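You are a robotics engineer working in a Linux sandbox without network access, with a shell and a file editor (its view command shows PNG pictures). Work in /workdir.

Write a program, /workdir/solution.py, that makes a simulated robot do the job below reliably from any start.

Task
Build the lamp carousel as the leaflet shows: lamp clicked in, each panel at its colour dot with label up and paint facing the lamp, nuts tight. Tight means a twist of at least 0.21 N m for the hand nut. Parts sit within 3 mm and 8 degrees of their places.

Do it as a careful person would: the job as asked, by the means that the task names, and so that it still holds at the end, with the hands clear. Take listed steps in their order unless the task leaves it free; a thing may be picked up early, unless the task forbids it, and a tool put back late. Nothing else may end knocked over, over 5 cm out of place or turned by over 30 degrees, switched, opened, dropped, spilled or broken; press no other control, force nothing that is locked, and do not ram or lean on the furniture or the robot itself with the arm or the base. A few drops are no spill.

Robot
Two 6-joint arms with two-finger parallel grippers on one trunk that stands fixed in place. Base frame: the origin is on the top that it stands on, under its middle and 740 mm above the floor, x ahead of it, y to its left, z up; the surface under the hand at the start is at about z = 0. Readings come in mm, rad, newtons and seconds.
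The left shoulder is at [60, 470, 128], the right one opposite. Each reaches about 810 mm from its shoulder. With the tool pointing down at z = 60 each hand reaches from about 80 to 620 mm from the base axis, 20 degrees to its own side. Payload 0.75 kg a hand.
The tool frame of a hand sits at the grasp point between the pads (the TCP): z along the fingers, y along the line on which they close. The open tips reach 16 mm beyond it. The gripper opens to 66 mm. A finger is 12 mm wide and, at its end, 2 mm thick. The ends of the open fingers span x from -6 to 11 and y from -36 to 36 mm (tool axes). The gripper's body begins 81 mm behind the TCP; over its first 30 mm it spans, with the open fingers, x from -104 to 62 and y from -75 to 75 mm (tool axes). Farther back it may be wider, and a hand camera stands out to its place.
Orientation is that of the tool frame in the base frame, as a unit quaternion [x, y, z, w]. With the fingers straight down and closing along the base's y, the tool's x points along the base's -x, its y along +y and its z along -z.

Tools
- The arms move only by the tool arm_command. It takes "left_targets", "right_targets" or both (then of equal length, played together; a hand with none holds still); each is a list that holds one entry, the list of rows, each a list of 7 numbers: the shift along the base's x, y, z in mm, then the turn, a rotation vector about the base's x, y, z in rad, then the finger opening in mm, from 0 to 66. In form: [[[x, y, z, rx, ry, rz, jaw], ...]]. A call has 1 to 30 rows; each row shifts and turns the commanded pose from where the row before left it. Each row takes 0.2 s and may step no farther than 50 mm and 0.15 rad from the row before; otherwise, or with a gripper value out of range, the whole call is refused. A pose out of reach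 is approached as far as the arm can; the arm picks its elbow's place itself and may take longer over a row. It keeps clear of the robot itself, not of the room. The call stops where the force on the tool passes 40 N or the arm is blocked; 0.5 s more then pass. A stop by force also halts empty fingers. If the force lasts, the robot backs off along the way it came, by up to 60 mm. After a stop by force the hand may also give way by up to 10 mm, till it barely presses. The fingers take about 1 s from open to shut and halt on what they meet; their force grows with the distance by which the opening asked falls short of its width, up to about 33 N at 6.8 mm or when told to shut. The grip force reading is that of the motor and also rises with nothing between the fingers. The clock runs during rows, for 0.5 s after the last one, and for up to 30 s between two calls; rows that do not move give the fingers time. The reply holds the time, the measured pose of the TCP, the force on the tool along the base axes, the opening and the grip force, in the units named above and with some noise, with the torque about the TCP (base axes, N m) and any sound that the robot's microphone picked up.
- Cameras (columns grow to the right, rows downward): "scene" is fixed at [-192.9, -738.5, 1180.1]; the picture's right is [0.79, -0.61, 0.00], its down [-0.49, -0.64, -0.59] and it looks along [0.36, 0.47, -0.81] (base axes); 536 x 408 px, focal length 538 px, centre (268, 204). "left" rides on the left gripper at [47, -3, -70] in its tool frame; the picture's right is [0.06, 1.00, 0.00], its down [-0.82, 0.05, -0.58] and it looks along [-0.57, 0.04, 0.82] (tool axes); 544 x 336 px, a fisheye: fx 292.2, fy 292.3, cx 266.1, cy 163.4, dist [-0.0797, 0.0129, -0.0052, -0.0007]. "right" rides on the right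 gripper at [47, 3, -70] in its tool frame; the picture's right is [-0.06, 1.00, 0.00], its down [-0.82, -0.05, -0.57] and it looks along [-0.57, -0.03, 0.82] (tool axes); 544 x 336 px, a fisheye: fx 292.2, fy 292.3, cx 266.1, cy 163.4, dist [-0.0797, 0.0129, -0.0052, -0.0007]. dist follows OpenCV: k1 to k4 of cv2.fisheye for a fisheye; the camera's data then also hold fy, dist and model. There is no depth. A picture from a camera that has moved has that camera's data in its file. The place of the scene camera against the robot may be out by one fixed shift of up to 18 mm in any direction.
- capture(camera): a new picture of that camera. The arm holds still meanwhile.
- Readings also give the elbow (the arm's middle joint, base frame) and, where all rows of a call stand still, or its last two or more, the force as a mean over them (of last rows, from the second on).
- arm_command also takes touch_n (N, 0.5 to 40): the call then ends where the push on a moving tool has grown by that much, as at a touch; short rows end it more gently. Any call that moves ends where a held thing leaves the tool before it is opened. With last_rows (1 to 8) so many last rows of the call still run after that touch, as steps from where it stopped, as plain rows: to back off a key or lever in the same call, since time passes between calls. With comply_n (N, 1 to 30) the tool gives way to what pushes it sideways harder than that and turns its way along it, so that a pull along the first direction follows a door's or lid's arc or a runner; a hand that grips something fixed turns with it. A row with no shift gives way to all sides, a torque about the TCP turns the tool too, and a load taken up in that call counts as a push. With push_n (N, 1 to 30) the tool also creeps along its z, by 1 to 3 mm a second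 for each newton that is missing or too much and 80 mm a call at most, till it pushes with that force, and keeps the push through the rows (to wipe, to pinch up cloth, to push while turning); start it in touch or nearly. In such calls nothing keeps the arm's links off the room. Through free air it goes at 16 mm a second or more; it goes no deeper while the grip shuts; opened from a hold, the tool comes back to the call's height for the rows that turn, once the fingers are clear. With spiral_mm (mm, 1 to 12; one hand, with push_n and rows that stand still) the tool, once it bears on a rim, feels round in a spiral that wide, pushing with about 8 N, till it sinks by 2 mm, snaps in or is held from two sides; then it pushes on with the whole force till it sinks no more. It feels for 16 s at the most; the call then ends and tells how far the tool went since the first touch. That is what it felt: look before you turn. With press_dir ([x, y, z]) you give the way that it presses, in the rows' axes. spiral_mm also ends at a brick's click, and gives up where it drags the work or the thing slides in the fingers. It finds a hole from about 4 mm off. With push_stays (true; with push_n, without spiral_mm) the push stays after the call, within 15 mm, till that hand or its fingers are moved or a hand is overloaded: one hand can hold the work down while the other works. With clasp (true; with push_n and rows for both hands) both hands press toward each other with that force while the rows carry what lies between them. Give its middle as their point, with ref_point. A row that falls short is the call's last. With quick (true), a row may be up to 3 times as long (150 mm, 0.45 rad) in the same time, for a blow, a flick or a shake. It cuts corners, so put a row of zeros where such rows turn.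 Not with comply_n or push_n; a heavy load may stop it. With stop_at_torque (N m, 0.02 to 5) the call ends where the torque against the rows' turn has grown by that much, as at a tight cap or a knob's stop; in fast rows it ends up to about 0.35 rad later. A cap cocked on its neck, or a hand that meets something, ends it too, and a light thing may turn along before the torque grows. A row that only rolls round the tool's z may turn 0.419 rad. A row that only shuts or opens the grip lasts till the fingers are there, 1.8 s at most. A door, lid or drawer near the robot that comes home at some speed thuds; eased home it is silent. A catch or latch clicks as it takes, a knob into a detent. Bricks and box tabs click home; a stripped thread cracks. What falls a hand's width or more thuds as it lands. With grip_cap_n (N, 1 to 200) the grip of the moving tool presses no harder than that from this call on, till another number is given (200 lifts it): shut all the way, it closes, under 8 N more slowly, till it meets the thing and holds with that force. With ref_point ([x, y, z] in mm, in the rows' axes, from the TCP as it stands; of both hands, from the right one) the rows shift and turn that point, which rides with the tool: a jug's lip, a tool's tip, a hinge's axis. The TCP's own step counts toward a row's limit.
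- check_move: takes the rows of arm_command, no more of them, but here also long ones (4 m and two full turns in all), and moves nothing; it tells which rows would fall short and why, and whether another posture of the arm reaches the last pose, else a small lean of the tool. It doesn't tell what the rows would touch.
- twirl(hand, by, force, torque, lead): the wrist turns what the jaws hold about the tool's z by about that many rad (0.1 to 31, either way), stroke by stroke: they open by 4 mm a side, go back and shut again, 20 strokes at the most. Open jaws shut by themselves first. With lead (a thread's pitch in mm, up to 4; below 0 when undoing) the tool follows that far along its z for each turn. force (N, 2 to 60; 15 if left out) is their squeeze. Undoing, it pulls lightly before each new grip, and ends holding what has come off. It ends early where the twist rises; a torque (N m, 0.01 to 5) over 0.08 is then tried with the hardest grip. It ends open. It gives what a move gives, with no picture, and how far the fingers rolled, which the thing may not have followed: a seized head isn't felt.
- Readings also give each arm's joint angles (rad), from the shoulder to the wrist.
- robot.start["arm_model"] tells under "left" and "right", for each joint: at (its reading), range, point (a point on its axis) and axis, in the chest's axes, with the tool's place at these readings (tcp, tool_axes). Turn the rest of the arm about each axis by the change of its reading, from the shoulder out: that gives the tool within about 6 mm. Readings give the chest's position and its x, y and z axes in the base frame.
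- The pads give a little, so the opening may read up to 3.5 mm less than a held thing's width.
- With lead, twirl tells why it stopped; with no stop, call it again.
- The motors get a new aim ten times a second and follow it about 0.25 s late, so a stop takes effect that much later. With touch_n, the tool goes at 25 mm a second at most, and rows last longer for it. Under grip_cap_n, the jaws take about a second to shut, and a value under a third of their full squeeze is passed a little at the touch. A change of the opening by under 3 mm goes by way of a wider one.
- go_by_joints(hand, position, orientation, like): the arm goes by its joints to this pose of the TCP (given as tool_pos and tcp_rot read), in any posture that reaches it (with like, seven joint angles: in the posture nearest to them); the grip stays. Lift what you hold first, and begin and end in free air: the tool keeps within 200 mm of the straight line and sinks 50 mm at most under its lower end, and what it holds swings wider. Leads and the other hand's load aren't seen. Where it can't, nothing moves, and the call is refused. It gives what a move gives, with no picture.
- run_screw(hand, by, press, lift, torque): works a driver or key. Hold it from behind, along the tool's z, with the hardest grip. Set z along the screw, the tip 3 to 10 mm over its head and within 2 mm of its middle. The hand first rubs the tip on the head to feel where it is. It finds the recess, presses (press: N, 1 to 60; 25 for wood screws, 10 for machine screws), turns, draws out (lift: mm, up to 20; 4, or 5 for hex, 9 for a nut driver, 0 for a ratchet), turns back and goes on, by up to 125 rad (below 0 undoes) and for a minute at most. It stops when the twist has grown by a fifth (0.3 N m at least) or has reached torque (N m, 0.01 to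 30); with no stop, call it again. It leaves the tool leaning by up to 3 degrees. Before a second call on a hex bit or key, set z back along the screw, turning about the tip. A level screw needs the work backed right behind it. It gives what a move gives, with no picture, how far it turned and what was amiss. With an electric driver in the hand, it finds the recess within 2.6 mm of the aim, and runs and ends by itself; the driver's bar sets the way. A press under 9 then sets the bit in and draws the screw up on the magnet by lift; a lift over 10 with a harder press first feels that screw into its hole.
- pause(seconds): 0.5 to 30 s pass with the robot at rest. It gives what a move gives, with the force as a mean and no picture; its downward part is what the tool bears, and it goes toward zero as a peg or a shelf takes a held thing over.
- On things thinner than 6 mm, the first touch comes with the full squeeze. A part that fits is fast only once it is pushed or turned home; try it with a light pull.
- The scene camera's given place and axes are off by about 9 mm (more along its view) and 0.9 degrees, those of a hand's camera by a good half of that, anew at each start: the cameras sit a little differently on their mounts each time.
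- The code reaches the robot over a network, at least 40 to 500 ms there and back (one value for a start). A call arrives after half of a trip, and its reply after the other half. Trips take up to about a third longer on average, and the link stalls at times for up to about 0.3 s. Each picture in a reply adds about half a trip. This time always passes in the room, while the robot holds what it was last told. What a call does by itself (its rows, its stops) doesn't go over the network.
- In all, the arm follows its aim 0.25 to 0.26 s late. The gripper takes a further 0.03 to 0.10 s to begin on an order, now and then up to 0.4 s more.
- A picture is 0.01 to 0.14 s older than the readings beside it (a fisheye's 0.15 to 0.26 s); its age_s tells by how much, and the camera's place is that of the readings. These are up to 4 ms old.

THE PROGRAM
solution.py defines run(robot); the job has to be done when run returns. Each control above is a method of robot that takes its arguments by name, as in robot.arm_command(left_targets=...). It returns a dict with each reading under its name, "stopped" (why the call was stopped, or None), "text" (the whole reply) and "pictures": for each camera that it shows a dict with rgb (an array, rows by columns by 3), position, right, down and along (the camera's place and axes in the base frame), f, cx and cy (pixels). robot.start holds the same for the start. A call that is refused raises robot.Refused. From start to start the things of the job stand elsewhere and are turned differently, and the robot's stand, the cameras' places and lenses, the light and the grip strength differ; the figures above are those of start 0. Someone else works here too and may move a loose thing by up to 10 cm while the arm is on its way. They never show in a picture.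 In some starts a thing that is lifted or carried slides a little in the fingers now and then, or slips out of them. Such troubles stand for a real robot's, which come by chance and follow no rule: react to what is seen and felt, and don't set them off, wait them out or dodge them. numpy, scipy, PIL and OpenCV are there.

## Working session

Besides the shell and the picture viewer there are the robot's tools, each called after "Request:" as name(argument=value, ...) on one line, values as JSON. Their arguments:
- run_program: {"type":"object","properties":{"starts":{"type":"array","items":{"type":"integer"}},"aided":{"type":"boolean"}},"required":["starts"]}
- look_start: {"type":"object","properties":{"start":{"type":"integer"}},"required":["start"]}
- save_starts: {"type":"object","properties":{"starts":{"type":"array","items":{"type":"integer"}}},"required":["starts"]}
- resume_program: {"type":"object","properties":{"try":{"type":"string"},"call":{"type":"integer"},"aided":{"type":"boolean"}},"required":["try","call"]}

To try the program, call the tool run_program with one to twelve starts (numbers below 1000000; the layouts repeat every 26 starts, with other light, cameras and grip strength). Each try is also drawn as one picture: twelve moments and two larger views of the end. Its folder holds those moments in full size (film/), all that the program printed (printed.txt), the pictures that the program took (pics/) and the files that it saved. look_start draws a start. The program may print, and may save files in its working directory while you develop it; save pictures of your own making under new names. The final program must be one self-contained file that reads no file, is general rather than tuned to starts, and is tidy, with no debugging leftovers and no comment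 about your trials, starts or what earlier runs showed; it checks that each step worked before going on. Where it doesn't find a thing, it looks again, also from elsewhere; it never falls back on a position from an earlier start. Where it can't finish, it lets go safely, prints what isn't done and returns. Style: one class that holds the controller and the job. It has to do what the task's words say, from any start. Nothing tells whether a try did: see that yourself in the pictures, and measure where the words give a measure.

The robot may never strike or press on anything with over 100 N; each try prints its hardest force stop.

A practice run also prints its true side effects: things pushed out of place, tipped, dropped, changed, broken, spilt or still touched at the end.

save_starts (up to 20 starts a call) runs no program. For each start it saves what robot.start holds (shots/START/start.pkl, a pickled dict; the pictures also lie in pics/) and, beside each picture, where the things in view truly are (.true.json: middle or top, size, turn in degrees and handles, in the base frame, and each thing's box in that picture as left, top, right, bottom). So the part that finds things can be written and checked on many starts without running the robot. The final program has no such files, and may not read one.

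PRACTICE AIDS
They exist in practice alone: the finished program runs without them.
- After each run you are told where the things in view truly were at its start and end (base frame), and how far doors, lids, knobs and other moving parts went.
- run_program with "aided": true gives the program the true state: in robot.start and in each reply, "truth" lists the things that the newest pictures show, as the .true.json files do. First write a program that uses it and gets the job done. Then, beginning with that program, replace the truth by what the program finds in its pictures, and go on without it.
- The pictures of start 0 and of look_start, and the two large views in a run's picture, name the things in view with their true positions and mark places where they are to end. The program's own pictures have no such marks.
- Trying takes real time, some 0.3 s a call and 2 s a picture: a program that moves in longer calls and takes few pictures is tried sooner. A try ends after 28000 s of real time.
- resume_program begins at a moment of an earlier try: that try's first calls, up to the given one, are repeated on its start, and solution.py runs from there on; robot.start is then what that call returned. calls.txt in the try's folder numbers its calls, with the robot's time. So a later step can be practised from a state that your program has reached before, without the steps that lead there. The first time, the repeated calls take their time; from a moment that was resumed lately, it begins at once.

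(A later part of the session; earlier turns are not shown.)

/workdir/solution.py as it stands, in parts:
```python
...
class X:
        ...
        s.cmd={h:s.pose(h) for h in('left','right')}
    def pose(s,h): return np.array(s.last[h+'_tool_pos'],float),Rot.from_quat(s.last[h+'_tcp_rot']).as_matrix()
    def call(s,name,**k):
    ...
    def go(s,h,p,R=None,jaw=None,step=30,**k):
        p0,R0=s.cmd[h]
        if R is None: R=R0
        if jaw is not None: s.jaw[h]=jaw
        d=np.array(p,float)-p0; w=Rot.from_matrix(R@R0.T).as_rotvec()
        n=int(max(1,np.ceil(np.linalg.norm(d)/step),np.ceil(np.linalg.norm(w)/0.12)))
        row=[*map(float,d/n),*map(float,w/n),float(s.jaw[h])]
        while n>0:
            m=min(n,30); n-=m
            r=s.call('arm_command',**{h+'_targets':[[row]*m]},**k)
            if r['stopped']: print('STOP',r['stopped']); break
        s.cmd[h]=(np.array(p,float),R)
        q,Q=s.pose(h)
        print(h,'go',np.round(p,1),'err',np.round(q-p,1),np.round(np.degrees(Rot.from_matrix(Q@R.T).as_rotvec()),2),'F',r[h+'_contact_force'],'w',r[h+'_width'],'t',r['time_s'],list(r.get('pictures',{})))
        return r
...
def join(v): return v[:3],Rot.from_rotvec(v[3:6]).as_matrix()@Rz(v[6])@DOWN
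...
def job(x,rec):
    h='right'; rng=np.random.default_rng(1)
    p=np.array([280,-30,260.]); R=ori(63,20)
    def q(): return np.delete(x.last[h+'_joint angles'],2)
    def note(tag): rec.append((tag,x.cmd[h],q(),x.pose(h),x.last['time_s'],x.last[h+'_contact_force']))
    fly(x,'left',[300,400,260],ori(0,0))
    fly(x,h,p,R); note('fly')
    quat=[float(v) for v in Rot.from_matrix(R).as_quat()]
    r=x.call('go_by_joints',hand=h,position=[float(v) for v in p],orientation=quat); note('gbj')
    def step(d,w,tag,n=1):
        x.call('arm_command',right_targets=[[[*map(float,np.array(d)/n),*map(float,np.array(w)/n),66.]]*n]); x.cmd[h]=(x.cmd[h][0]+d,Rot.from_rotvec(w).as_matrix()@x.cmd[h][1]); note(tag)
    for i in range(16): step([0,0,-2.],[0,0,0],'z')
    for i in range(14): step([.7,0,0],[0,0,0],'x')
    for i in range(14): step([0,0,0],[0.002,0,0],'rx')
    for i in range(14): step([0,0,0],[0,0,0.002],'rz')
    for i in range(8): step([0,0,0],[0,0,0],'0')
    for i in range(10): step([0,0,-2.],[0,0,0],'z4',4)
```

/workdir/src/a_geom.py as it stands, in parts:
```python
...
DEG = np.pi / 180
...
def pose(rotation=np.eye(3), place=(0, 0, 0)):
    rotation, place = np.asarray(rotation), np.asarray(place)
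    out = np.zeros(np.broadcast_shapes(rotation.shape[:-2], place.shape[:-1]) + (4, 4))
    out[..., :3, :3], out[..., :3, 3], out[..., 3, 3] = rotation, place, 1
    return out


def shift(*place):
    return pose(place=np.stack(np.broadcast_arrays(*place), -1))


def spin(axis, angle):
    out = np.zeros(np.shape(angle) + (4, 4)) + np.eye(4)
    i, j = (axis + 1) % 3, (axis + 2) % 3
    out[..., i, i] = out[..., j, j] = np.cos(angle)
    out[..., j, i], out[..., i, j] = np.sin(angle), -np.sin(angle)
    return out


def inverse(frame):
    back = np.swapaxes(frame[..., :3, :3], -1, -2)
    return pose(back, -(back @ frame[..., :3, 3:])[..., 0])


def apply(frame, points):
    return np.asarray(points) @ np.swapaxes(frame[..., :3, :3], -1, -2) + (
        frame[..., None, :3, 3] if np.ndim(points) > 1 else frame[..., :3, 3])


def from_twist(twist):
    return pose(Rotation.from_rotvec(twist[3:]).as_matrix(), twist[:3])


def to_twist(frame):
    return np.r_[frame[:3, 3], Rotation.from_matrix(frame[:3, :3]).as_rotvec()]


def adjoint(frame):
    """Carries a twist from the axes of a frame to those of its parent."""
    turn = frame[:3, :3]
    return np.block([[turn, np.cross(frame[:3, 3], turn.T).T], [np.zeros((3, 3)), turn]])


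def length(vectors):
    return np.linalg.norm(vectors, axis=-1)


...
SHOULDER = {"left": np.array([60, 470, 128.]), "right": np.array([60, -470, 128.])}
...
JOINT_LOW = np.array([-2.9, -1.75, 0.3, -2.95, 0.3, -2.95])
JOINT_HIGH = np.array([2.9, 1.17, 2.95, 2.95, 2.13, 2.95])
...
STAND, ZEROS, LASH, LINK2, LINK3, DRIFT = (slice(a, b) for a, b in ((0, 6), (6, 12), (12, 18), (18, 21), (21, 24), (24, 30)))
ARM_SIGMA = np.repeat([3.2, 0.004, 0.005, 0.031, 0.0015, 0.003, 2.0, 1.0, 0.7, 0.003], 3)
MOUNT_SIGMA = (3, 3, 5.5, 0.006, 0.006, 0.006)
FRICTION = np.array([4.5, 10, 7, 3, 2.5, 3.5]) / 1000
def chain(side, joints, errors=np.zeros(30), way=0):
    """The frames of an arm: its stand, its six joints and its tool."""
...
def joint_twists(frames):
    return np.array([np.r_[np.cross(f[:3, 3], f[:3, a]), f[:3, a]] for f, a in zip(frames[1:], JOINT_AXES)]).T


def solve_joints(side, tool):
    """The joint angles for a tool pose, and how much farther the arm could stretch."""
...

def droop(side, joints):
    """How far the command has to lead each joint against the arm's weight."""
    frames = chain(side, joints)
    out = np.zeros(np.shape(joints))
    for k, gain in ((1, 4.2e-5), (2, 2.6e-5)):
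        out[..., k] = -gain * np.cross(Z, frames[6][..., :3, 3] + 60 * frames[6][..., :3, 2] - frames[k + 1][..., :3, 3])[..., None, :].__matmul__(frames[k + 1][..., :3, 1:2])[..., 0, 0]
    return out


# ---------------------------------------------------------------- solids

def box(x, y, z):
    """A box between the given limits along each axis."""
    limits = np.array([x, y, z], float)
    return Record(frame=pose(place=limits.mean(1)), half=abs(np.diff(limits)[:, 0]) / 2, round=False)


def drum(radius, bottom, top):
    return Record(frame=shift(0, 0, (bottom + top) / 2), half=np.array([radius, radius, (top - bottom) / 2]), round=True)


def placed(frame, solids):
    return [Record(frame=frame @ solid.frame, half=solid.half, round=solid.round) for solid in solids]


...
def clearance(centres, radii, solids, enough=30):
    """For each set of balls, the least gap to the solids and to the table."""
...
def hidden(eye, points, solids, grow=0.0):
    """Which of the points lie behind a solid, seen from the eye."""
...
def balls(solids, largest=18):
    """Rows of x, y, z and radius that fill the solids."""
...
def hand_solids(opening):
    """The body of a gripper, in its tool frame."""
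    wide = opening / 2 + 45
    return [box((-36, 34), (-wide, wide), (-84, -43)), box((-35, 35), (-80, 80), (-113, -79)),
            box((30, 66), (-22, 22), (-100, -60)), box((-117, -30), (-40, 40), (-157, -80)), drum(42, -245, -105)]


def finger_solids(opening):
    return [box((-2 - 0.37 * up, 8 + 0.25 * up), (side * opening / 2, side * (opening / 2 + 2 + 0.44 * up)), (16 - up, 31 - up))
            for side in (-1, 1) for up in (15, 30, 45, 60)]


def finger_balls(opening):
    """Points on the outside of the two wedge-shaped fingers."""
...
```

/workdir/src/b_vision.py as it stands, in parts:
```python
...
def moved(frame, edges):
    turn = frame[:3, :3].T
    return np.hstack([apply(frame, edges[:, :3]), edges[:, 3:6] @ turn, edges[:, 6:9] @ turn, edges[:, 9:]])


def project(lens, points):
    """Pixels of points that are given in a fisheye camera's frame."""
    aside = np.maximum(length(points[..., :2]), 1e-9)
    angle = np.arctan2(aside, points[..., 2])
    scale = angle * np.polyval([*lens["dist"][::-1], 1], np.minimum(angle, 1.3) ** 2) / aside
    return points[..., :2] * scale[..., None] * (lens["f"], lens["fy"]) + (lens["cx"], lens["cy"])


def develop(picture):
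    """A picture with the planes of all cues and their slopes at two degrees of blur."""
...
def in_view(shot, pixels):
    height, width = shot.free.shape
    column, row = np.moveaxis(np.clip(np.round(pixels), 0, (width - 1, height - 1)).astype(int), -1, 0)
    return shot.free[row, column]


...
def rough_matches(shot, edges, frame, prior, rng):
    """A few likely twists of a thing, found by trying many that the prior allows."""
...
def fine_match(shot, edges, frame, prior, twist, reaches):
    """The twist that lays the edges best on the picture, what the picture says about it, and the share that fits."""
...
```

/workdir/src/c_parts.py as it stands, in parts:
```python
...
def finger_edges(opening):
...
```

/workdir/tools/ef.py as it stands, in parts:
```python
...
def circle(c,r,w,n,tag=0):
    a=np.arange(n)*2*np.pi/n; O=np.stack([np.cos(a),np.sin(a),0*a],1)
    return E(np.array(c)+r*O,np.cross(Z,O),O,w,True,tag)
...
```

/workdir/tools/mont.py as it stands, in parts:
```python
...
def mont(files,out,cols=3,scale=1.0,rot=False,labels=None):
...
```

```bash
cd /workdir && python3 - <<'E'
s=open('src/a_geom.py').read()
i=s.index("def droop"); j=s.index("# ---------------------------------------------------------------- solids")
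s=s[:i]+'''def droop(side, joints):
    """How far the command has to lead each joint against the arm's weight."""
    frames, out = chain(side, joints), np.zeros(np.shape(joints))
    weight, outward = apply(frames[6], 60 * Z), frames[1][..., :3, 0]
    for k, gain in ((1, 4.2e-5), (2, 2.6e-5)):
        out[..., k] = -gain * ((weight - frames[k + 1][..., :3, 3]) * outward).sum(-1)
    return out


'''+s[j:]
open('src/a_geom.py','w').write(s)
E
cat > src/d_core.py <<'E'


class Builder:
    """Keeps track of the arms and the parts, moves the arms, and does the job."""

    def __init__(self, robot):
        self.robot, self.rng = robot, np.random.default_rng(0)
        self.cov, self.things, self.arms = np.zeros((0, 0)), [], {}
        self.walls = [box((-150, 620), (-620, 420), (0, 150))]
        for side in SHOULDER:
            tool = self.tool_reading(robot.start, side)
            joints = solve_joints(side, tool)[0]
            arm = self.arms[side] = Record(
                kind="hand", name=side, index=self.new_states(ARM_SIGMA), errors=np.zeros(30), joints=joints, way=np.zeros(6),
                command=tool, lag=np.c_[np.zeros(6), FRICTION], lag_cov=np.zeros((6, 2, 2)) + np.diag([0.008, 0.002]) ** 2,
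                opening=robot.start[side + "_width"], jaw=66.0, held=None,
                mount=inverse(tool) @ self.camera_reading(robot.start["pictures"][side]))
            arm.camera = Record(kind="camera", parent=arm, local=arm.mount, index=self.new_states(MOUNT_SIGMA))
        self.left, self.right = self.arms.values()

    # ------------------------------------------------------------ what is believed

    def new_states(self, sigma):
        count = len(self.cov)
        self.cov = np.pad(self.cov, (0, len(sigma)))
        self.cov[count:, count:] = np.diag(np.square(sigma))
        return slice(count, len(self.cov))

    def add(self, kind, local, sigma, parent=None, name=None):
        thing = Record(kind=kind, name=name or kind, parent=parent, local=local, index=self.new_states(sigma))
        self.things.append(thing)
        return thing

    def assume(self, thing, parent, local, sigma):
        """Forgets what was known of a thing's pose and gives it a new one."""
        thing.parent, thing.local = parent, local
        self.cov[thing.index] = self.cov[:, thing.index] = 0
        self.loosen(thing, sigma)

    def loosen(self, thing, sigma):
        self.cov[thing.index, thing.index] += np.diag(np.square(sigma))

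    def attach(self, thing, parent):
        """Lets a thing ride with another one from now on."""
        frame, slopes = self.frame(thing), self.relative_slopes(thing, parent)
        thing.parent, thing.local = parent, inverse(self.frame(parent)) @ frame
        self.cov[thing.index] = slopes @ self.cov
        self.cov[:, thing.index] = self.cov @ slopes.T

    def frame(self, thing):
        if thing is None:
            return np.eye(4)
        if thing.kind == "hand":
            return chain(thing.name, thing.joints, thing.errors, thing.way)[-1]
        return self.frame(thing.parent) @ thing.local

    def relative(self, thing, other):
        return inverse(self.frame(other)) @ self.frame(thing)

    def slopes(self, thing):
        """How each error in the filter twists a thing, in the robot's base frame."""
        if thing is None:
            return np.zeros((6, len(self.cov)))
        if thing.kind == "hand":
            frames, out = chain(thing.name, thing.joints, thing.errors, thing.way), self.slopes(None)
            turns = joint_twists(frames)
            out[:, thing.index] = np.hstack([adjoint(frames[0]), turns, turns * thing.way, adjoint(frames[2])[:, :3],
                                             adjoint(frames[3])[:, :3], adjoint(frames[7])])
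            return out
        out = self.slopes(thing.parent)
        out[:, thing.index] += adjoint(self.frame(thing))
        return out

    def relative_slopes(self, thing, other):
        return adjoint(inverse(self.frame(thing))) @ (self.slopes(thing) - self.slopes(other))

    def doubt(self, thing, other):
        """The covariance of a thing's pose against another's, in the thing's axes."""
        slopes = self.relative_slopes(thing, other)
        out = slopes @ self.cov @ slopes.T
        return (out + out.T) / 2 + np.diag(np.repeat([0.1, 0.001], 3) ** 2)

    def correct(self, thing, other, twist, news):
        """Takes in a finding, with information news, that has moved a thing by this twist against another."""
        prior, goal = self.doubt(thing, other), self.relative(thing, other) @ from_twist(twist)
        gain = np.linalg.solve(prior, self.relative_slopes(thing, other) @ self.cov).T
        for share in (1, 0.7):
            change = gain @ to_twist(inverse(self.relative(thing, other)) @ goal) * share
            for arm in self.arms.values():
                arm.errors = arm.errors + change[arm.index]
            for each in self.things + [self.left.camera, self.right.camera]:
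                each.local = each.local @ from_twist(change[each.index])
            if length(twist[3:]) < 0.01:
                break
        self.cov -= gain @ (prior - np.linalg.inv(np.linalg.inv(prior) + news)) @ gain.T
        self.cov = (self.cov + self.cov.T) / 2

    def constrain(self, thing, other, twist, slopes, sigma):
        """Takes in that these measures of a thing's twist against another should come out as those of the twist given."""
        weighted = np.atleast_2d(slopes) / np.reshape(sigma, (-1, 1))
        news = weighted.T @ weighted
        self.correct(thing, other, np.linalg.solve(np.linalg.inv(self.doubt(thing, other)) + news, news @ twist), news)

    def solids(self, skip=(), cameras=False):
        """Everything that takes up room, in the base frame; for cameras, everything that hides something."""
        out = [] if cameras else ROBOT_SOLIDS + self.walls
        for thing in self.things:
            if not any(thing is each for each in skip):
                out += placed(self.frame(thing), SOLIDS[thing.kind])
        for arm in self.arms.values():
            if not any(arm is each for each in skip):
                frames = chain(arm.name, arm.joints, arm.errors)
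                out += placed(frames[7], hand_solids(arm.opening) + finger_solids(arm.opening)) + placed(frames[3], [drum(48, -40, 340)])
        return out

    # ------------------------------------------------------------ seeing

    @staticmethod
    def camera_reading(picture):
        axes = np.array([picture["right"], picture["down"], picture["along"]]).T
        return pose(Rotation.from_matrix(axes).as_matrix(), picture["position"])

    def snap(self, arm):
        """A picture from a hand's camera, with the fingers masked."""
        picture = self.robot.capture(camera=arm.name)["pictures"][arm.name]
        arm.joints = solve_joints(arm.name, self.camera_reading(picture) @ inverse(arm.mount))[0]
        return self.prepare(arm, picture)

    def prepare(self, arm, picture):
        shot = develop(picture)
        shot.arm = arm
        if arm.held is None and arm.opening > 15:
            self.see(shot, arm, 0.6)
        shot.free &= ~self.finger_mask(shot, arm.opening)
        return shot

    def finger_mask(self, shot, opening):
        mask, back = np.zeros(shot.free.shape, np.uint8), inverse(shot.arm.camera.local)
        for side in (-1, 1):
            corners = np.array([(-28, 7.2, -55), (-11.3, 2.5, -9.5), (-2, 0, 16), (7.8, 0, 16), (7.8, 1.9, 16), (13.4, 14.1, -12), (17.5, 23.3, -33)])
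            outline = project(shot.lens, apply(back, (corners + opening / 2 * Y) * (1, side, 1)))
            border = shot.lens["cx"] + side * 400
            cv2.fillPoly(mask, [np.round(np.vstack([outline, (border, outline[-1, 1] - 28), (border, 500)])).astype(np.int32)], 1)
        return cv2.dilate(mask, np.ones((9, 9), np.uint8)) > 0

    def visible_edges(self, thing, camera, others):
        """The edges of a thing that a camera at this pose would have in its line of sight."""
        frame = self.frame(thing)
        eye = apply(inverse(frame), camera[:3, 3])
        edges = EDGES[thing.kind](eye)
        own = hidden(eye, edges[:, :3], SOLIDS[thing.kind], -2.2)
        return edges[~(own | hidden(camera[:3, 3], apply(frame, edges[:, :3]), others, 0.8))]

    def match(self, shot, thing):
        """The best match of a thing's edges in a picture, or None if too little of it is in view."""
        camera = shot.arm.camera
        frame, prior = self.relative(thing, camera), self.doubt(thing, camera)
        if thing.kind == "hand":
            edges = finger_edges(thing.opening)
        else:
            edges = self.visible_edges(thing, self.frame(camera), self.solids((thing, shot.arm), cameras=True))
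        edges = edges[in_view(shot, project(shot.lens, apply(frame, edges[:, :3])))]
        if len(edges) < 12:
            return None
        tries = [fine_match(shot, edges, frame, prior, twist, (3, 2, 2)) for twist in rough_matches(shot, edges, frame, prior, self.rng)]
        best = max(tries, key=lambda found: 60 * found.share - 0.5 * found.surprise)
        best.edges = edges
        return best

    def see(self, shot, thing, least=0.5):
        """Corrects the filter by a thing in a picture. Tells whether it was found, or None if it is out of view."""
        found = self.match(shot, thing)
        if found is None:
            return None
        if found.share < least or found.surprise > 30:
            return False
        self.correct(thing, shot.arm.camera, found.twist, found.news)
        return True

    # ------------------------------------------------------------ moving

    @staticmethod
    def tool_reading(reply, side):
        return pose(Rotation.from_quat(reply[side + "_tcp_rot"]).as_matrix(), reply[side + "_tool_pos"])

    def read(self, reply):
        """Takes in the readings. The farther an arm has moved, the less is known of its remaining error."""
        self.reply = reply
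        for arm in self.arms.values():
            joints = solve_joints(arm.name, self.tool_reading(reply, arm.name))[0]
            travel = length((joints - arm.joints) * (1.5, 1.5, 1, 1, 1, 0.4))
            arm.joints, arm.opening = joints, reply[arm.name + "_width"]
            if travel > 0.004:
                keep, drift = np.exp(-0.02 - travel / 0.6), slice(arm.index.start + DRIFT.start, arm.index.stop)
                arm.errors[DRIFT] *= keep
                self.cov[drift] *= keep
                self.cov[:, drift] *= keep
                self.cov[drift, drift] += np.diag(ARM_SIGMA[DRIFT] ** 2) * (1 - keep ** 2)

    def send(self, arm, commands, free=True, **options):
        """Commands a hand through these poses. In free air the outcome teaches the joints' friction."""
        for first in range(0, len(commands), 30):
            path = np.concatenate([[arm.command], commands[first:first + 30]])
            turns = Rotation.from_matrix(path[1:, :3, :3] @ np.swapaxes(path[:-1, :3, :3], 1, 2)).as_rotvec()
            rows = np.c_[np.diff(path[:, :3, 3], axis=0), turns.round(7), np.full(len(turns), arm.jaw)]
            before = arm.joints
            reply = self.robot.arm_command(**{arm.name + "_targets": [rows.tolist()]}, **options)
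            arm.command = path[-1]
            self.read(reply)
            if reply["stopped"] or any("out of reach" in key for key in reply):
                self.resync(arm)
                raise RuntimeError(f"the {arm.name} arm stopped: {reply['stopped'] or 'out of reach'}")
            self.learn_friction(arm, before, solve_joints(arm.name, path)[0], turns.any(), free)

    def learn_friction(self, arm, joints, aims, turned, free):
        """Each joint trails its aim by a bias and by the width of its friction, in the direction it last moved."""
        start, rests = joints, aims - droop(arm.name, aims) - arm.lag[:, 0]
        for rest in rests[1:]:
            ahead = np.clip(joints, rest - arm.lag[:, 1], rest + arm.lag[:, 1])
            arm.way, joints = np.clip(arm.way + (ahead - joints) / 0.002, -1, 1), ahead
        travel = length(aims[-1, :3] - aims[0, :3])
        arm.lag_cov += np.diag([0.0004 ** 2 + turned * 0.003 ** 2 + (0.006 * travel) ** 2, 0.0001 ** 2 + (0.002 * travel) ** 2])
        lead = rests[-1] - arm.joints
        taut = (abs(rests[-1] - joints) > arm.lag[:, 1] - 0.001) & (abs(joints - start) > 0.001)
        way = np.where(taut, np.sign(rests[-1] - joints), np.sign(arm.joints - joints) * (abs(arm.joints - joints) > 0.003))
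        way = np.where((way == 0) & (abs(lead) > arm.lag[:, 1]), np.sign(lead), way)
        for k in np.flatnonzero(way * free):
            slope = np.array([1, way[k]])
            gain = arm.lag_cov[k] @ slope / (slope @ arm.lag_cov[k] @ slope + 0.0015 ** 2)
            arm.lag[k] += gain * (lead[k] - way[k] * arm.lag[k, 1])
            arm.lag_cov[k] -= np.outer(gain, slope @ arm.lag_cov[k])
        arm.lag[:, 1] = np.clip(arm.lag[:, 1], 0.4 * FRICTION, 2 * FRICTION)

    def resync(self, arm):
        """After a stop the robot's own command is no longer known; it is taken to lie where the arm rests."""
        arm.command = chain(arm.name, arm.joints + droop(arm.name, arm.joints))[-1]
        arm.lag[:, 0] = 0
        arm.lag_cov[:, 0, 0] += 0.01 ** 2

    def slide(self, arm, way, point=(0, 0, 0), pace=12.0, free=True, **options):
        """Shifts a point of the tool frame along a straight line, without turning, making up for the joints' friction."""
        count = max(2, int(np.ceil(length(way) / pace)))
        command, joints, commands = arm.command, arm.joints, []
        start = apply(self.frame(arm), point)
        for share in np.arange(1, count + 1) / count:
            frames = chain(arm.name, joints, arm.errors, arm.way)
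            place, twists = apply(frames[-1], point), joint_twists(frames)
            effect = twists[:3] + np.cross(twists[3:].T, place).T
            step = way / count
            for _ in range(2):
                command = pose(place=step) @ command
                aims = solve_joints(arm.name, pose(place=np.vstack([np.zeros(3), 0.01 * np.eye(3)])) @ command)[0]
                rest, slope = aims[0] - droop(arm.name, aims[0]) - arm.lag[:, 0] - joints, (aims[1:] - aims[0]).T / 0.01
                step = np.zeros(3)
                for _ in range(60):
                    lead = rest + slope @ step
                    change = lead - np.clip(lead, -arm.lag[:, 1], arm.lag[:, 1])
                    miss = start + share * way - place - effect @ change
                    if miss @ miss < 0.1 ** 2:
                        break
                    step = np.clip(step + 0.7 * miss, -20, 20)
            command, joints = pose(place=step) @ command, joints + change
            commands.append(command)
        self.send(arm, commands + [command], free, **options)

    def push(self, arm, way, pace=3.0):
        """Shifts only the command, so that the arm presses with about a newton for each mm that it can't follow."""
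        count = max(1, int(np.ceil(length(way) / pace)))
        self.send(arm, [pose(place=way * (k + 1) / count) @ arm.command for k in range(count)], free=False)

    def settle(self, arm, goal, point=(0, 0, 0), within=0.5, tries=5):
        """Brings a point of the tool frame to a place. The height counts less."""
        for _ in range(tries):
            miss = goal - apply(self.frame(arm), point)
            if length(miss * (1, 1, 0.3)) < within:
                break
            self.slide(arm, miss, point)

    def set_jaw(self, arm, jaw, force=200):
        arm.jaw = float(np.clip(jaw, 0, 66))
        self.send(arm, [arm.command], free=False, grip_cap_n=force)

    def joints_for(self, arm, tools):
        """The joint readings at which the hand truly has these poses, and how far from its limits the arm is then."""
        guess = tools
        for _ in range(3):
            joints = solve_joints(arm.name, guess)[0]
            guess = tools @ inverse(chain(arm.name, joints, arm.errors)[-1]) @ chain(arm.name, joints)[-1]
        joints, stretch = solve_joints(arm.name, guess)
        return joints, np.minimum(stretch - 4, 100 * np.minimum(joints - JOINT_LOW, JOINT_HIGH - joints).min(-1))

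    def room(self, arm, joints, solids, opening=None, load=None):
        """The least gap between a hand, with its forearm and the balls that it carries, and the solids."""
        opening = arm.opening if opening is None else opening
        own = np.vstack([finger_balls(opening), balls(hand_solids(opening))] + ([] if load is None else [load]))
        frames = chain(arm.name, joints, arm.errors)
        centres = np.concatenate([apply(frames[7], own[:, :3]), apply(frames[3], np.outer((150, 200, 250, 300), Z))], -2)
        return clearance(centres, np.r_[own[:, 3], [45] * 4], solids)

    def travel(self, arm, tool):
        """Takes a hand to a pose through free air, around whatever is in the way."""
        goal, margin = self.joints_for(arm, tool)
        if margin < -3:
            raise RuntimeError(f"the {arm.name} arm can't reach there")
        path = self.route(arm, arm.joints, goal)
        if path is None:
            raise RuntimeError(f"the {arm.name} arm has no free way")
        steps = []
        for a, b in zip(path, path[1:]):
            fine = np.linspace(a, b, 60)
            tools = chain(arm.name, fine)[-1]
            turns = Rotation.from_matrix(tools[1:, :3, :3] @ np.swapaxes(tools[:-1, :3, :3], 1, 2)).magnitude()
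            effort = np.r_[0, np.cumsum(np.maximum(length(np.diff(tools[:, :3, 3], axis=0)) / 30, turns / 0.1))] + np.arange(60) * 1e-6
            count = int(effort[-1]) + 3
            done = np.cumsum(np.minimum(1, (np.minimum(np.arange(count), np.arange(count)[::-1]) + 1) / 2.5))
            leg = np.interp(done / done[-1] * effort[-1], effort, np.linspace(0, 1, 60))[:, None] * (b - a) + a
            steps.append(leg + droop(arm.name, leg) + arm.lag[:, 0] + arm.lag[:, 1] * np.clip((b - a) / 0.004, -1, 1))
        self.send(arm, chain(arm.name, np.vstack(steps + [steps[-1][-1:]]))[-1])

    def route(self, arm, start, goal):
        """The shortest free chain of straight legs in joint space, with up to two corners."""
        solids = self.solids((arm, arm.held))
        load = balls(placed(arm.held.local, SOLIDS[arm.held.kind])) if arm.held else None
        ends = np.array([start, goal])
        end_places, end_room = chain(arm.name, ends, arm.errors)[-1][:, :3, 3], self.room(arm, ends, solids, load=load)

        def span(a, b):
            return length((a - b) * (550, 500, 400, 250, 250, 90))

        def clear(joints):
            tools = chain(arm.name, joints, arm.errors)[-1]
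            need = np.minimum(22, (end_room - 1.5 + 0.2 * length(tools[:, None, :3, 3] - end_places)).min(1))
            return (self.room(arm, joints, solids, load=load) > need) & (tools[:, 2, 2] < -0.3)

        def leg_is_clear(a, b):
            joints = np.linspace(a, b, int(span(a, b) / 9) + 3)
            return clear(joints[2::5]).all() and clear(joints).all()

        if leg_is_clear(start, goal):
            return ends
        corners = []
        for end, other in (ends, ends[::-1]):
            lifts = self.rng.uniform((0, -0.5, -0.6), (1, 1, 0.6), (80, 3)) * np.linspace(0.05, 0.9, 80)[:, None]
            tries = end + lifts[:, :2] @ np.array([(0, -1, 0.3, 0, 0.4, 0), (0, 0, 0.6, 0, -0.4, 0)])
            tries += (other - end) * self.rng.uniform(0, 0.5, (80, 1)) ** 2 + lifts[:, 2:] * self.rng.normal(size=(80, 6)) * (0.5, 0, 0, 0.3, 0.5, 0.3)
            tries = np.clip(tries, JOINT_LOW + (0, 0, 0.3, 0, 0, 0), JOINT_HIGH)
            tries = tries[clear(tries)]
            corners.append([end])
            for corner in tries[np.argsort(span(tries, end))]:
                if len(corners[-1]) < 9 and span(corner, corners[-1][-1]) > 8 * len(corners[-1]) and leg_is_clear(end, corner):
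                    corners[-1].append(corner)
        for a, b in sorted(product(*corners), key=lambda pair: span(start, pair[0]) + span(*pair) + span(pair[1], goal))[1:]:
            if leg_is_clear(a, b):
                return [start] + [corner for corner in (a, b) if min(span(corner, ends)) > 0] + [goal]
        return None
E
cat > tools/build.py <<'E'
import sys,glob
# usage: build.py [devjob.py] -> solution.py ; also tmp/sol.py for import
src=''.join(open(f).read() for f in sorted(glob.glob('/workdir/src/[a-m]_*.py')))
open('/workdir/tools/sol.py','w').write(src+open('/workdir/src/x_dev.py').read())
if len(sys.argv)>1 and sys.argv[1]!='lib':
    src='import os\nos.environ["OMP_NUM_THREADS"]=os.environ["OPENBLAS_NUM_THREADS"]="1"\n'+src+open('/workdir/src/x_dev.py').read()+open(sys.argv[1]).read()
if sys.argv[1:]!=['lib']: open('/workdir/solution.py','w').write(src)
E
cat > src/x_dev.py <<'E'


# ================= dev harness
import pickle, time, os, traceback, copy
cv2.setNumThreads(1)
np.set_printoptions(precision=2, suppress=True, linewidth=220)


class Tap:
    def __init__(s, robot):
        s.r = robot; s.start = robot.start; s.Refused = getattr(robot, 'Refused', KeyError); s.n = 0; s.log = []; s.truth = {}; s.t = 0

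    def __getattr__(s, name):
        if name.startswith('_'): raise AttributeError(name)
        def call(**k):
            r = getattr(s.r, name)(**k); s.n += 1; s.t = r.get('time_s', s.t)
            s.log.append((s.n, name, k, {a: b for a, b in r.items() if a != 'pictures'}))
            if 'truth' in r and name == 'capture': s.truth = r['truth']
            return r
        return call


def overlay(shot, marks, sc=2):
    im = cv2.resize(shot.lens['rgb'][:, :, ::-1], None, fx=sc, fy=sc, interpolation=cv2.INTER_CUBIC).copy()
    for name, uv, fits in marks:
        for p, f in zip(uv, fits):
            cv2.circle(im, tuple(np.round(((p + 0.5) * sc - 0.5) * 16).astype(int)), 14, (0, 255, 0) if f > .5 else (255, 0, 255), -1, cv2.LINE_AA, 4)
    return cv2.rotate(im, cv2.ROTATE_180)


class Dev(Builder):
    quiet = False; files = True

    def __init__(s, robot):
        s.out = open('dev.txt', 'a') if s.files else None; s.shot = None
        Builder.__init__(s, robot if isinstance(robot, Tap) else Tap(robot))

    def note(s, *a):
        t = f'[{s.robot.n} {s.robot.t:.0f}s cpu{time.process_time():.0f}] ' + ' '.join(str(x) for x in a)
        if s.out: s.out.write(t + '\n'); s.out.flush()
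        elif not s.quiet: print(t)

    def state(s):
        return {k: v for k, v in s.__dict__.items() if k not in ('robot', 'out', 'shot')}

    def flush_shot(s):
        if s.shot is not None and s.files:
            os.makedirs('ov', exist_ok=True); cv2.imwrite(f'ov/{s.shot.n:04d}.jpg', overlay(s.shot, s.shot.marks), [1, 88])
        s.shot = None

    def prepare(s, arm, picture):
        s.flush_shot()
        if s.files:
            os.makedirs('st', exist_ok=True); pickle.dump((s.state(), arm.name, picture), open(f'st/{s.robot.n:04d}.pkl', 'wb'))
        shot = Builder.prepare(s, arm, picture); s.mark(shot); return shot

    def mark(s, shot):
        if not hasattr(shot, 'marks'): shot.marks = []; shot.n = s.robot.n; s.shot = shot

    def match(s, shot, thing, *a, **k):
        s.mark(shot); fr = s.relative(thing, shot.arm.camera); sg = np.sqrt(np.diag(s.doubt(thing, shot.arm.camera)))
        f = Builder.match(s, shot, thing, *a, **k)
        if f is not None:
            shot.marks.append((thing.name, project(shot.lens, apply(fr @ from_twist(f.twist), f.edges[:, :3])), f.fits))
            if thing.kind != 'hand' or f.share < 0.8:
                s.note(f'  {shot.arm.name[0]} sees {thing.name} n{len(f.edges)} sh{f.share:.2f} sur{f.surprise:.1f}', f.twist[:3].round(1), (f.twist[3:] / DEG).round(1), 'sg', sg[:3].round(1), (sg[3:] / DEG).round(1))
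        else: s.note(f'  {shot.arm.name[0]} no view of {thing.name}')
        return f

    def from_truth(s, truth):
        tr = {}
        for t in (truth['things'] if isinstance(truth, dict) else truth): tr.setdefault(t['name'], []).append(t)
        at = lambda t, a=0, z=0: shift(t['centre'][0], t['centre'][1], z) @ spin(2, (t['yaw'] + a) * DEG)
        flat = lambda d, a: (d, d, 0.02, 1e-4, 1e-4, a * DEG)
        s.base = s.add('base', at(tr['carousel base'][0], 90), flat(2, 1))
        P = np.array([tr[c + ' exposure panel'][0]['centre'] for c in ('yellow', 'blue', 'purple', 'orange') if c + ' exposure panel' in tr])
        t = tr['red exposure panel'][0]; s.panel_rack = s.add('panel rack', at(t, 90) @ shift(-38, 0, 0), flat(3, 1))
        s.panels = {c: s.add('panel', sl, (0.7, 0.8, 0.1, 0.01, 0.03, 0.015), s.panel_rack, c + ' panel') for c, sl in zip(('yellow', 'green', 'blue', 'purple', 'red', 'orange'), RACK_SLOTS)}
        s.lamp_rack = s.add('lamp rack', at(tr['xenon lamp'][0], 90) @ shift(0, -78, 0), flat(2, 1))
        s.lamp = s.add('lamp', RACK_PEGS[0], (0.5, 0.5, 0.1, 0.015, 0.015, 1e-4), s.lamp_rack)
        s.spacers = [s.add('spacer', p, (0.5, 0.5, 0.1, 0.01, 0.01, 1e-4), s.lamp_rack) for p in RACK_PEGS[1:]]
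        s.narrow = s.add('narrow tube', at(tr['narrow filter tube'][0]), flat(2, 0.01))
        s.wide = s.add('wide tube', at(tr['wide filter tube'][0]), flat(2, 0.01))
        s.lid = s.add('lid', at(tr['filter lid'][0]), flat(2, 0.01))
        s.ring = s.add('ring', at(tr['top ring'][0], 90, 14), flat(2, 1))
        s.nuts = [s.add('nut', at(t), flat(2, 0.01)) for t in tr.get('hand nut', [])]
        s.walls = []
E
python3 tools/build.py lib && cat > tmp/a.py <<'E'
import sys,os; os.environ['OMP_NUM_THREADS']='1'; sys.path.insert(0,'tools')
from sol import *; from mont import mont
Dev.files=False
st=pickle.load(open('shots/10/start.pkl','rb'))
import json
log=pickle.load(open('runs/007_start10/log.pkl','rb'))
b=Dev(Record(start=st)); b.from_truth(json.load(open('shots/10/pics/000_scene.true.json')))
ims=[]
for h,a in b.arms.items(): sh=b.prepare(a,st['pictures'][h])
t0=time.time(); k=0
for n,kw,r in log:
    if n!='capture': 
        if 'left_tool_pos' in r: b.read(r)
        continue
    a=b.arms[kw['camera']]; pic=r['pictures'][a.name]; a.joints=solve_joints(a.name,b.camera_reading(pic)@inverse(a.mount))[0]
    sh=b.prepare(a,pic); b.see(sh,b.base); k+=1
    if k in(9,12,30,33):
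        for t in b.things[1:]: b.see(sh,t)
        ims.append(overlay(sh,sh.marks,1.6))
print(time.time()-t0,b.base.local[:3,3]); mont(ims,'tmp/m.png',2)
E
python3 tmp/a.py | grep -v "no view" | cut -c1-150 | tail -75
```

```text
[0 0s cpu2]   l sees base n225 sh0.80 sur2.4 [21.6  7.7 -8.8] [ 1.4 -1.4  2. ] sg [19.8 15.  13.1] [1.8 1.8 2.1]
[0 0s cpu2]   l sees base n266 sh0.83 sur0.7 [ 0.2 -0.1 -0.3] [ 0.1 -0.1  0. ] sg [0.4 1.1 0.9] [0.2 0.2 0.2]
[0 0s cpu3]   l sees base n266 sh0.81 sur0.1 [ 0.  -0.  -0.1] [ 0. -0.  0.] sg [0.2 0.7 0.6] [0.2 0.2 0.1]
[0 0s cpu3]   l sees base n266 sh0.81 sur0.9 [ 0.   0.1 -0.1] [ 0. -0.  0.] sg [0.2 0.5 0.5] [0.1 0.1 0.1]
[0 0s cpu3]   l sees base n323 sh0.78 sur8.5 [-5.7 -2.2  3.5] [-0.4  0.  -0.2] sg [3.7 2.3 2. ] [0.3 0.4 0.3]
[0 0s cpu3]   l sees base n408 sh0.81 sur4.4 [1.9 0.6 0.7] [ 0.2 -0.3  0. ] sg [1.2 1.3 1.1] [0.2 0.2 0.2]
[0 0s cpu4]   l sees base n378 sh0.79 sur5.4 [-0.9  0.4 -0.1] [0.1 0.1 0.4] sg [1.2 1.2 0.9] [0.2 0.2 0.2]
[0 0s cpu4]   l sees base n354 sh0.88 sur3.3 [-1.3 -0.8 -0. ] [-0.   0.1 -0.1] sg [0.9 0.9 0.7] [0.2 0.2 0.2]
[0 0s cpu4]   l sees base n395 sh0.78 sur2.0 [-0.7 -0.  -0. ] [ 0.1 -0.1 -0.1] sg [1.2 1.2 1. ] [0.2 0.2 0.2]
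[0 0s cpu4]   l sees panel rack n27 sh0.96 sur1.8 [2.  4.2 0. ] [0. 0. 0.] sg [3.6 3.5 0.6] [0.1 0.1 1.1]
[0 0s cpu4]   l sees green panel n23 sh1.00 sur10.7 [-1.8 -1.5 -0.3] [-0.3  2.3 -0.6] sg [0.9 0.9 0.6] [0.6 1.7 0.9]
[0 0s cpu4]   l sees blue panel n64 sh0.81 sur38.2 [-3.  -2.2 -0.5] [-0.3 -2.3  3.5] sg [0.8 0.9 0.5] [0.6 1.7 0.9]
[0 0s cpu5]   l sees orange panel n28 sh0.85 sur24.8 [-2.5 -2.7 -0.2] [ 0.1 -1.9 -1.6] sg [0.8 0.9 0.5] [0.6 1.7 0.9]
[0 0s cpu5]   l sees narrow tube n75 sh0.43 sur0.6 [-1.  -0.8 -0.3] [-0.   0.1 -0.1] sg [2.5 3.  0.4] [0.1 0.1 0.3]
[0 0s cpu5]   l sees wide tube n100 sh0.76 sur8.6 [ 0.5  0.5 -1.2] [-0.2 -0.1 -0. ] sg [3.  2.7 0.4] [0.1 0.1 0.3]
[0 0s cpu5]   l sees lid n18 sh1.00 sur0.5 [-1.5  0.5 -0.1] [ 0.  0. -0.] sg [2.4 2.7 0.6] [0.1 0.1 0.2]
[0 0s cpu5]   l sees nut n32 sh0.98 sur0.2 [-1.   0.3 -0. ] [ 0. -0. -0.] sg [2.3 2.3 0.3] [0.1 0.1 0.2]
[0 0s cpu5]   l sees base n375 sh0.81 sur0.5 [ 0.5 -0.3  0.1] [ 0. -0. -0.] sg [1.1 1.1 1. ] [0.2 0.2 0.2]
[0 0s cpu5]   l sees base n398 sh0.81 sur9.1 [-1.6 -0.6 -0.5] [0.3 0.4 0.1] sg [1.  1.  0.8] [0.2 0.2 0.2]
[0 0s cpu6]   l sees base n393 sh0.77 sur3.6 [ 0.1  2.  -1. ] [0.3 0.1 0.1] sg [1.2 1.1 1. ] [0.2 0.2 0.2]
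[0 0s cpu6]   l sees lamp rack n85 sh0.98 sur5.1 [-2.1 -0.1 -0.8] [0.1 0.2 0.9] sg [2.3 2.4 0.5] [0.1 0.1 1. ]
[0 0s cpu6]   l sees lamp n102 sh0.76 sur3.8 [-0.4 -0.4 -0.2] [-0.9 -0.9  0.1] sg [0.8 0.7 0.3] [0.9 0.9 0.2]
[0 0s cpu6]   l sees spacer n80 sh0.89 sur3.3 [ 0.7 -1.  -0.3] [-0.3 -0.3 -0. ] sg [0.7 0.6 0.4] [0.6 0.6 0.2]
[0 0s cpu6]   l sees spacer n80 sh0.88 sur2.9 [ 0.4 -1.  -0.1] [-0.1 -0.2 -0. ] sg [0.7 0.6 0.4] [0.6 0.6 0.2]
[0 0s cpu6]   l sees spacer n80 sh0.93 sur3.7 [-0.  -1.  -0.2] [-0.3 -0.4 -0.1] sg [0.7 0.6 0.4] [0.6 0.6 0.2]
[0 0s cpu6]   l sees narrow tube n51 sh0.68 sur0.7 [-1.5 -0.5 -0.1] [-0.  0.  0.] sg [2.2 2.2 0.3] [0.1 0.1 0.2]
[0 0s cpu6]   l sees wide tube n100 sh0.81 sur5.9 [ 0.4  0.7 -0.5] [-0.1  0.  -0.1] sg [0.5 0.6 0.3] [0.1 0.1 0.2]
[0 0s cpu6]   l sees lid n19 sh0.99 sur2.3 [ 0.4 -1.   0.1] [-0. -0. -0.] sg [0.7 0.7 0.3] [0.1 0.1 0.2]
[0 0s cpu6]   l sees nut n48 sh0.92 sur14.7 [-0.3 -1.  -0.1] [ 0.  0. -0.] sg [0.3 0.3 0.2] [0.1 0.1 0.2]
[0 0s cpu7]   l sees base n381 sh0.82 sur1.5 [ 0.1 -0.7  0.4] [-0.1  0.1  0. ] sg [1.1 1.  0.8] [0.2 0.2 0.2]
[0 0s cpu7]   l sees base n372 sh0.83 sur5.2 [ 1.   1.3 -0.2] [0.1 0.1 0.1] sg [1.  1.  0.8] [0.2 0.2 0.2]
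[0 0s cpu7]   l sees base n355 sh0.83 sur3.9 [-0.2  0.3 -0.4] [0.1 0.3 0. ] sg [1.  1.1 0.9] [0.2 0.2 0.2]
[0 0s cpu7]   l sees base n427 sh0.84 sur4.1 [-1.1  0.4 -0.1] [-0.1  0.3  0. ] sg [0.8 0.9 0.7] [0.2 0.2 0.2]
[0 0s cpu8]   l sees base n400 sh0.86 sur5.1 [0.6 1.1 0.4] [-0.   0.1  0.2] sg [0.9 0.9 0.7] [0.2 0.2 0.2]
[0 0s cpu8]   l sees base n325 sh0.85 sur16.1 [-2.   1.  -1.4] [-0.1  0.4 -0. ] sg [0.8 0.8 0.6] [0.2 0.2 0.2]
[0 0s cpu8]   l sees base n326 sh0.82 sur4.6 [-0.6  0.7  1. ] [-0.1  0.1  0. ] sg [0.9 0.9 0.7] [0.2 0.2 0.2]
[0 0s cpu8]   l sees base n424 sh0.89 sur1.3 [-0.5  0.3  0.3] [-0.1  0.  -0.1] sg [1.1 1.1 0.8] [0.2 0.2 0.2]
[0 0s cpu9]   r sees base n188 sh0.68 sur5.5 [11.8 16.5 23.1] [ 2.8 -0.2 -1.6] sg [19.3 14.7 12.9] [1.8 1.8 1.8]
[0 0s cpu9]   r sees base n159 sh0.80 sur0.5 [-0.3 -0.1  0.5] [0.1 0.1 0. ] sg [0.6 1.2 1.2] [0.3 0.3 0.2]
[0 0s cpu9]   r sees base n157 sh0.81 sur0.3 [-0.1  0.   0.1] [0.  0.1 0. ] sg [0.5 0.9 0.9] [0.2 0.2 0.2]
[0 0s cpu9]   r sees base n157 sh0.81 sur0.4 [ 0. -0.  0.] [0.1 0.1 0. ] sg [0.3 0.7 0.7] [0.2 0.2 0.1]
[0 0s cpu9]   r sees base n340 sh0.86 sur10.8 [0.5 3.9 1.7] [ 0.3 -0.7 -0.5] sg [3.1 2.  2. ] [0.3 0.4 0.3]
[0 0s cpu10]   r sees base n376 sh0.80 sur4.6 [ 1.5 -1.3 -0.5] [0.2 0.  0.1] sg [1.5 1.8 1.6] [0.3 0.3 0.3]
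[0 0s cpu10]   r sees base n438 sh0.87 sur2.6 [-1.7 -0.  -0.1] [0.  0.2 0.1] sg [1.1 1.1 0.8] [0.2 0.2 0.2]
[0 0s cpu10]   r sees base n410 sh0.84 sur3.4 [ 1.1 -1.1 -0.2] [-0.2  0.  -0. ] sg [1.  1.  0.8] [0.2 0.2 0.2]
[0 0s cpu11]   r sees base n311 sh0.90 sur1.8 [-0.4  0.3 -0.8] [0.1 0.1 0. ] sg [0.8 0.9 0.7] [0.2 0.2 0.2]
[0 0s cpu11]   r sees base n317 sh0.86 sur2.3 [ 0.8 -0.4  0.5] [-0.2 -0.1  0. ] sg [0.9 1.  0.8] [0.2 0.2 0.2]
[0 0s cpu11]   r sees panel rack n17 sh1.00 sur15.8 [-2.2  0.5 -0.5] [-0.1  0.   0.2] sg [0.7 0.3 0.6] [0.1 0.1 0.3]
[0 0s cpu11]   r sees orange panel n15 sh1.00 sur1.4 [ 0.5 -0.6 -0. ] [-0.3 -0.3  0.3] sg [0.6 0.6 0.4] [0.6 0.6 0.8]
[0 0s cpu11]   r sees lamp rack n18 sh0.82 sur2.3 [-0.4 -0.7 -0.1] [-0.   0.  -0.1] sg [0.5 0.5 0.5] [0.1 0.1 0.2]
[0 0s cpu11]   r sees narrow tube n92 sh0.32 sur23.2 [-0.5 -1.1 -1. ] [-0.   0.2 -0.1] sg [0.5 0.3 0.3] [0.1 0.1 0.2]
[0 0s cpu11]   r sees wide tube n71 sh0.82 sur10.8 [ 0.6 -0.1 -0.9] [-0.1 -0.  -0.1] sg [0.4 0.3 0.4] [0.1 0.1 0.2]
[0 0s cpu11]   r sees lid n52 sh0.86 sur14.3 [-0.9 -0.5 -0.6] [ 0.   0.  -0.1] sg [0.6 0.4 0.5] [0.1 0.1 0.2]
[0 0s cpu11]   r sees ring n74 sh0.80 sur14.0 [-1.5 -6.8 -0.5] [-0.1  0.   1.1] sg [2.4 2.2 0.4] [0.1 0.1 1. ]
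[0 0s cpu11]   r sees nut n48 sh0.75 sur11.6 [ 0.3 -0.7 -0. ] [-0.  0.  0.] sg [0.3 0.2 0.2] [0.1 0.1 0.1]
[0 0s cpu12]   r sees base n420 sh0.84 sur1.0 [0.1 0.4 0.3] [-0.1  0.   0. ] sg [0.9 1.  0.7] [0.2 0.2 0.2]
[0 0s cpu12]   r sees base n423 sh0.83 sur4.3 [ 1.   0.2 -0.8] [-0.3 -0.2 -0.1] sg [1.1 1.1 0.9] [0.2 0.2 0.2]
[0 0s cpu12]   r sees base n414 sh0.84 sur5.8 [ 1.9 -0.2 -0. ] [-0.3 -0.3  0. ] sg [1.  1.  0.8] [0.2 0.2 0.2]
[0 0s cpu12]   r sees panel rack n27 sh0.89 sur4.7 [ 0.3 -0.3 -1. ] [-0.1 -0.  -0. ] sg [0.6 0.3 0.6] [0.1 0.1 0.2]
[0 0s cpu12]   r sees purple panel n36 sh0.82 sur41.1 [0.  0.2 0. ] [-0.1 -2.3 -5.5] sg [0.9 0.8 0.5] [0.6 1.7 0.9]
[0 0s cpu12]   r sees red panel n25 sh1.00 sur13.1 [-0.2  0.3  0. ] [-0.1 -1.8 -3. ] sg [0.8 0.8 0.4] [0.6 1.7 0.9]
[0 0s cpu12]   r sees orange panel n66 sh0.77 sur13.3 [ 0.8  0.1 -0.1] [-0.1 -0.2 -2.6] sg [0.5 0.3 0.3] [0.3 0.3 0.8]
[0 0s cpu13]   r sees lamp rack n20 sh0.94 sur5.3 [-0.4  0.4 -0.7] [0.  0.1 0.1] sg [0.5 0.3 0.5] [0.1 0.1 0.2]
[0 0s cpu13]   r sees lamp n34 sh0.50 sur21.7 [ 0.4 -0.9 -0.1] [ 1.   1.1 -0.1] sg [0.5 0.4 0.4] [0.3 0.5 0.2]
[0 0s cpu13]   r sees narrow tube n92 sh0.36 sur18.2 [ 1.1 -1.1 -0.3] [ 0.1  0.1 -0. ] sg [0.5 0.3 0.3] [0.1 0.1 0.1]
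[0 0s cpu13]   r sees ring n192 sh0.77 sur16.4 [ 0.5  1.2 -1.3] [-0.2  0.2 -0.4] sg [0.3 0.5 0.5] [0.1 0.1 0.3]
[0 0s cpu13]   r sees base n403 sh0.84 sur2.4 [-0.3  1.1  0.3] [0.  0.  0.1] sg [0.9 0.9 0.7] [0.2 0.2 0.2]
[0 0s cpu13]   r sees base n350 sh0.77 sur3.4 [ 1.   0.6 -0.6] [-0.1 -0.3 -0.1] sg [1.  1.  0.9] [0.2 0.2 0.2]
[0 0s cpu14]   r sees base n336 sh0.79 sur7.1 [ 1.1 -0.3 -0.5] [-0.1 -0.5 -0.1] sg [0.9 0.9 0.8] [0.2 0.2 0.2]
[0 0s cpu14]   r sees base n429 sh0.82 sur4.5 [ 1.4  0.4 -0.3] [-0.  -0.4  0. ] sg [1.  1.  0.8] [0.2 0.2 0.2]
[0 0s cpu14]   r sees base n352 sh0.89 sur1.9 [-0.9  0.2 -0. ] [-0.  -0.1  0.1] sg [1.  1.1 0.8] [0.2 0.2 0.2]
[0 0s cpu14]   r sees base n371 sh0.87 sur13.0 [-1.5  2.3  0.2] [0.3 0.1 0.2] sg [0.8 0.8 0.6] [0.2 0.2 0.2]
[0 0s cpu15]   r sees base n428 sh0.84 sur1.6 [ 0.1  0.9 -0.3] [ 0.2 -0.   0.1] sg [1.  1.1 0.8] [0.2 0.2 0.2]
12.902529001235962 [285.32  -1.67   0.03]
```

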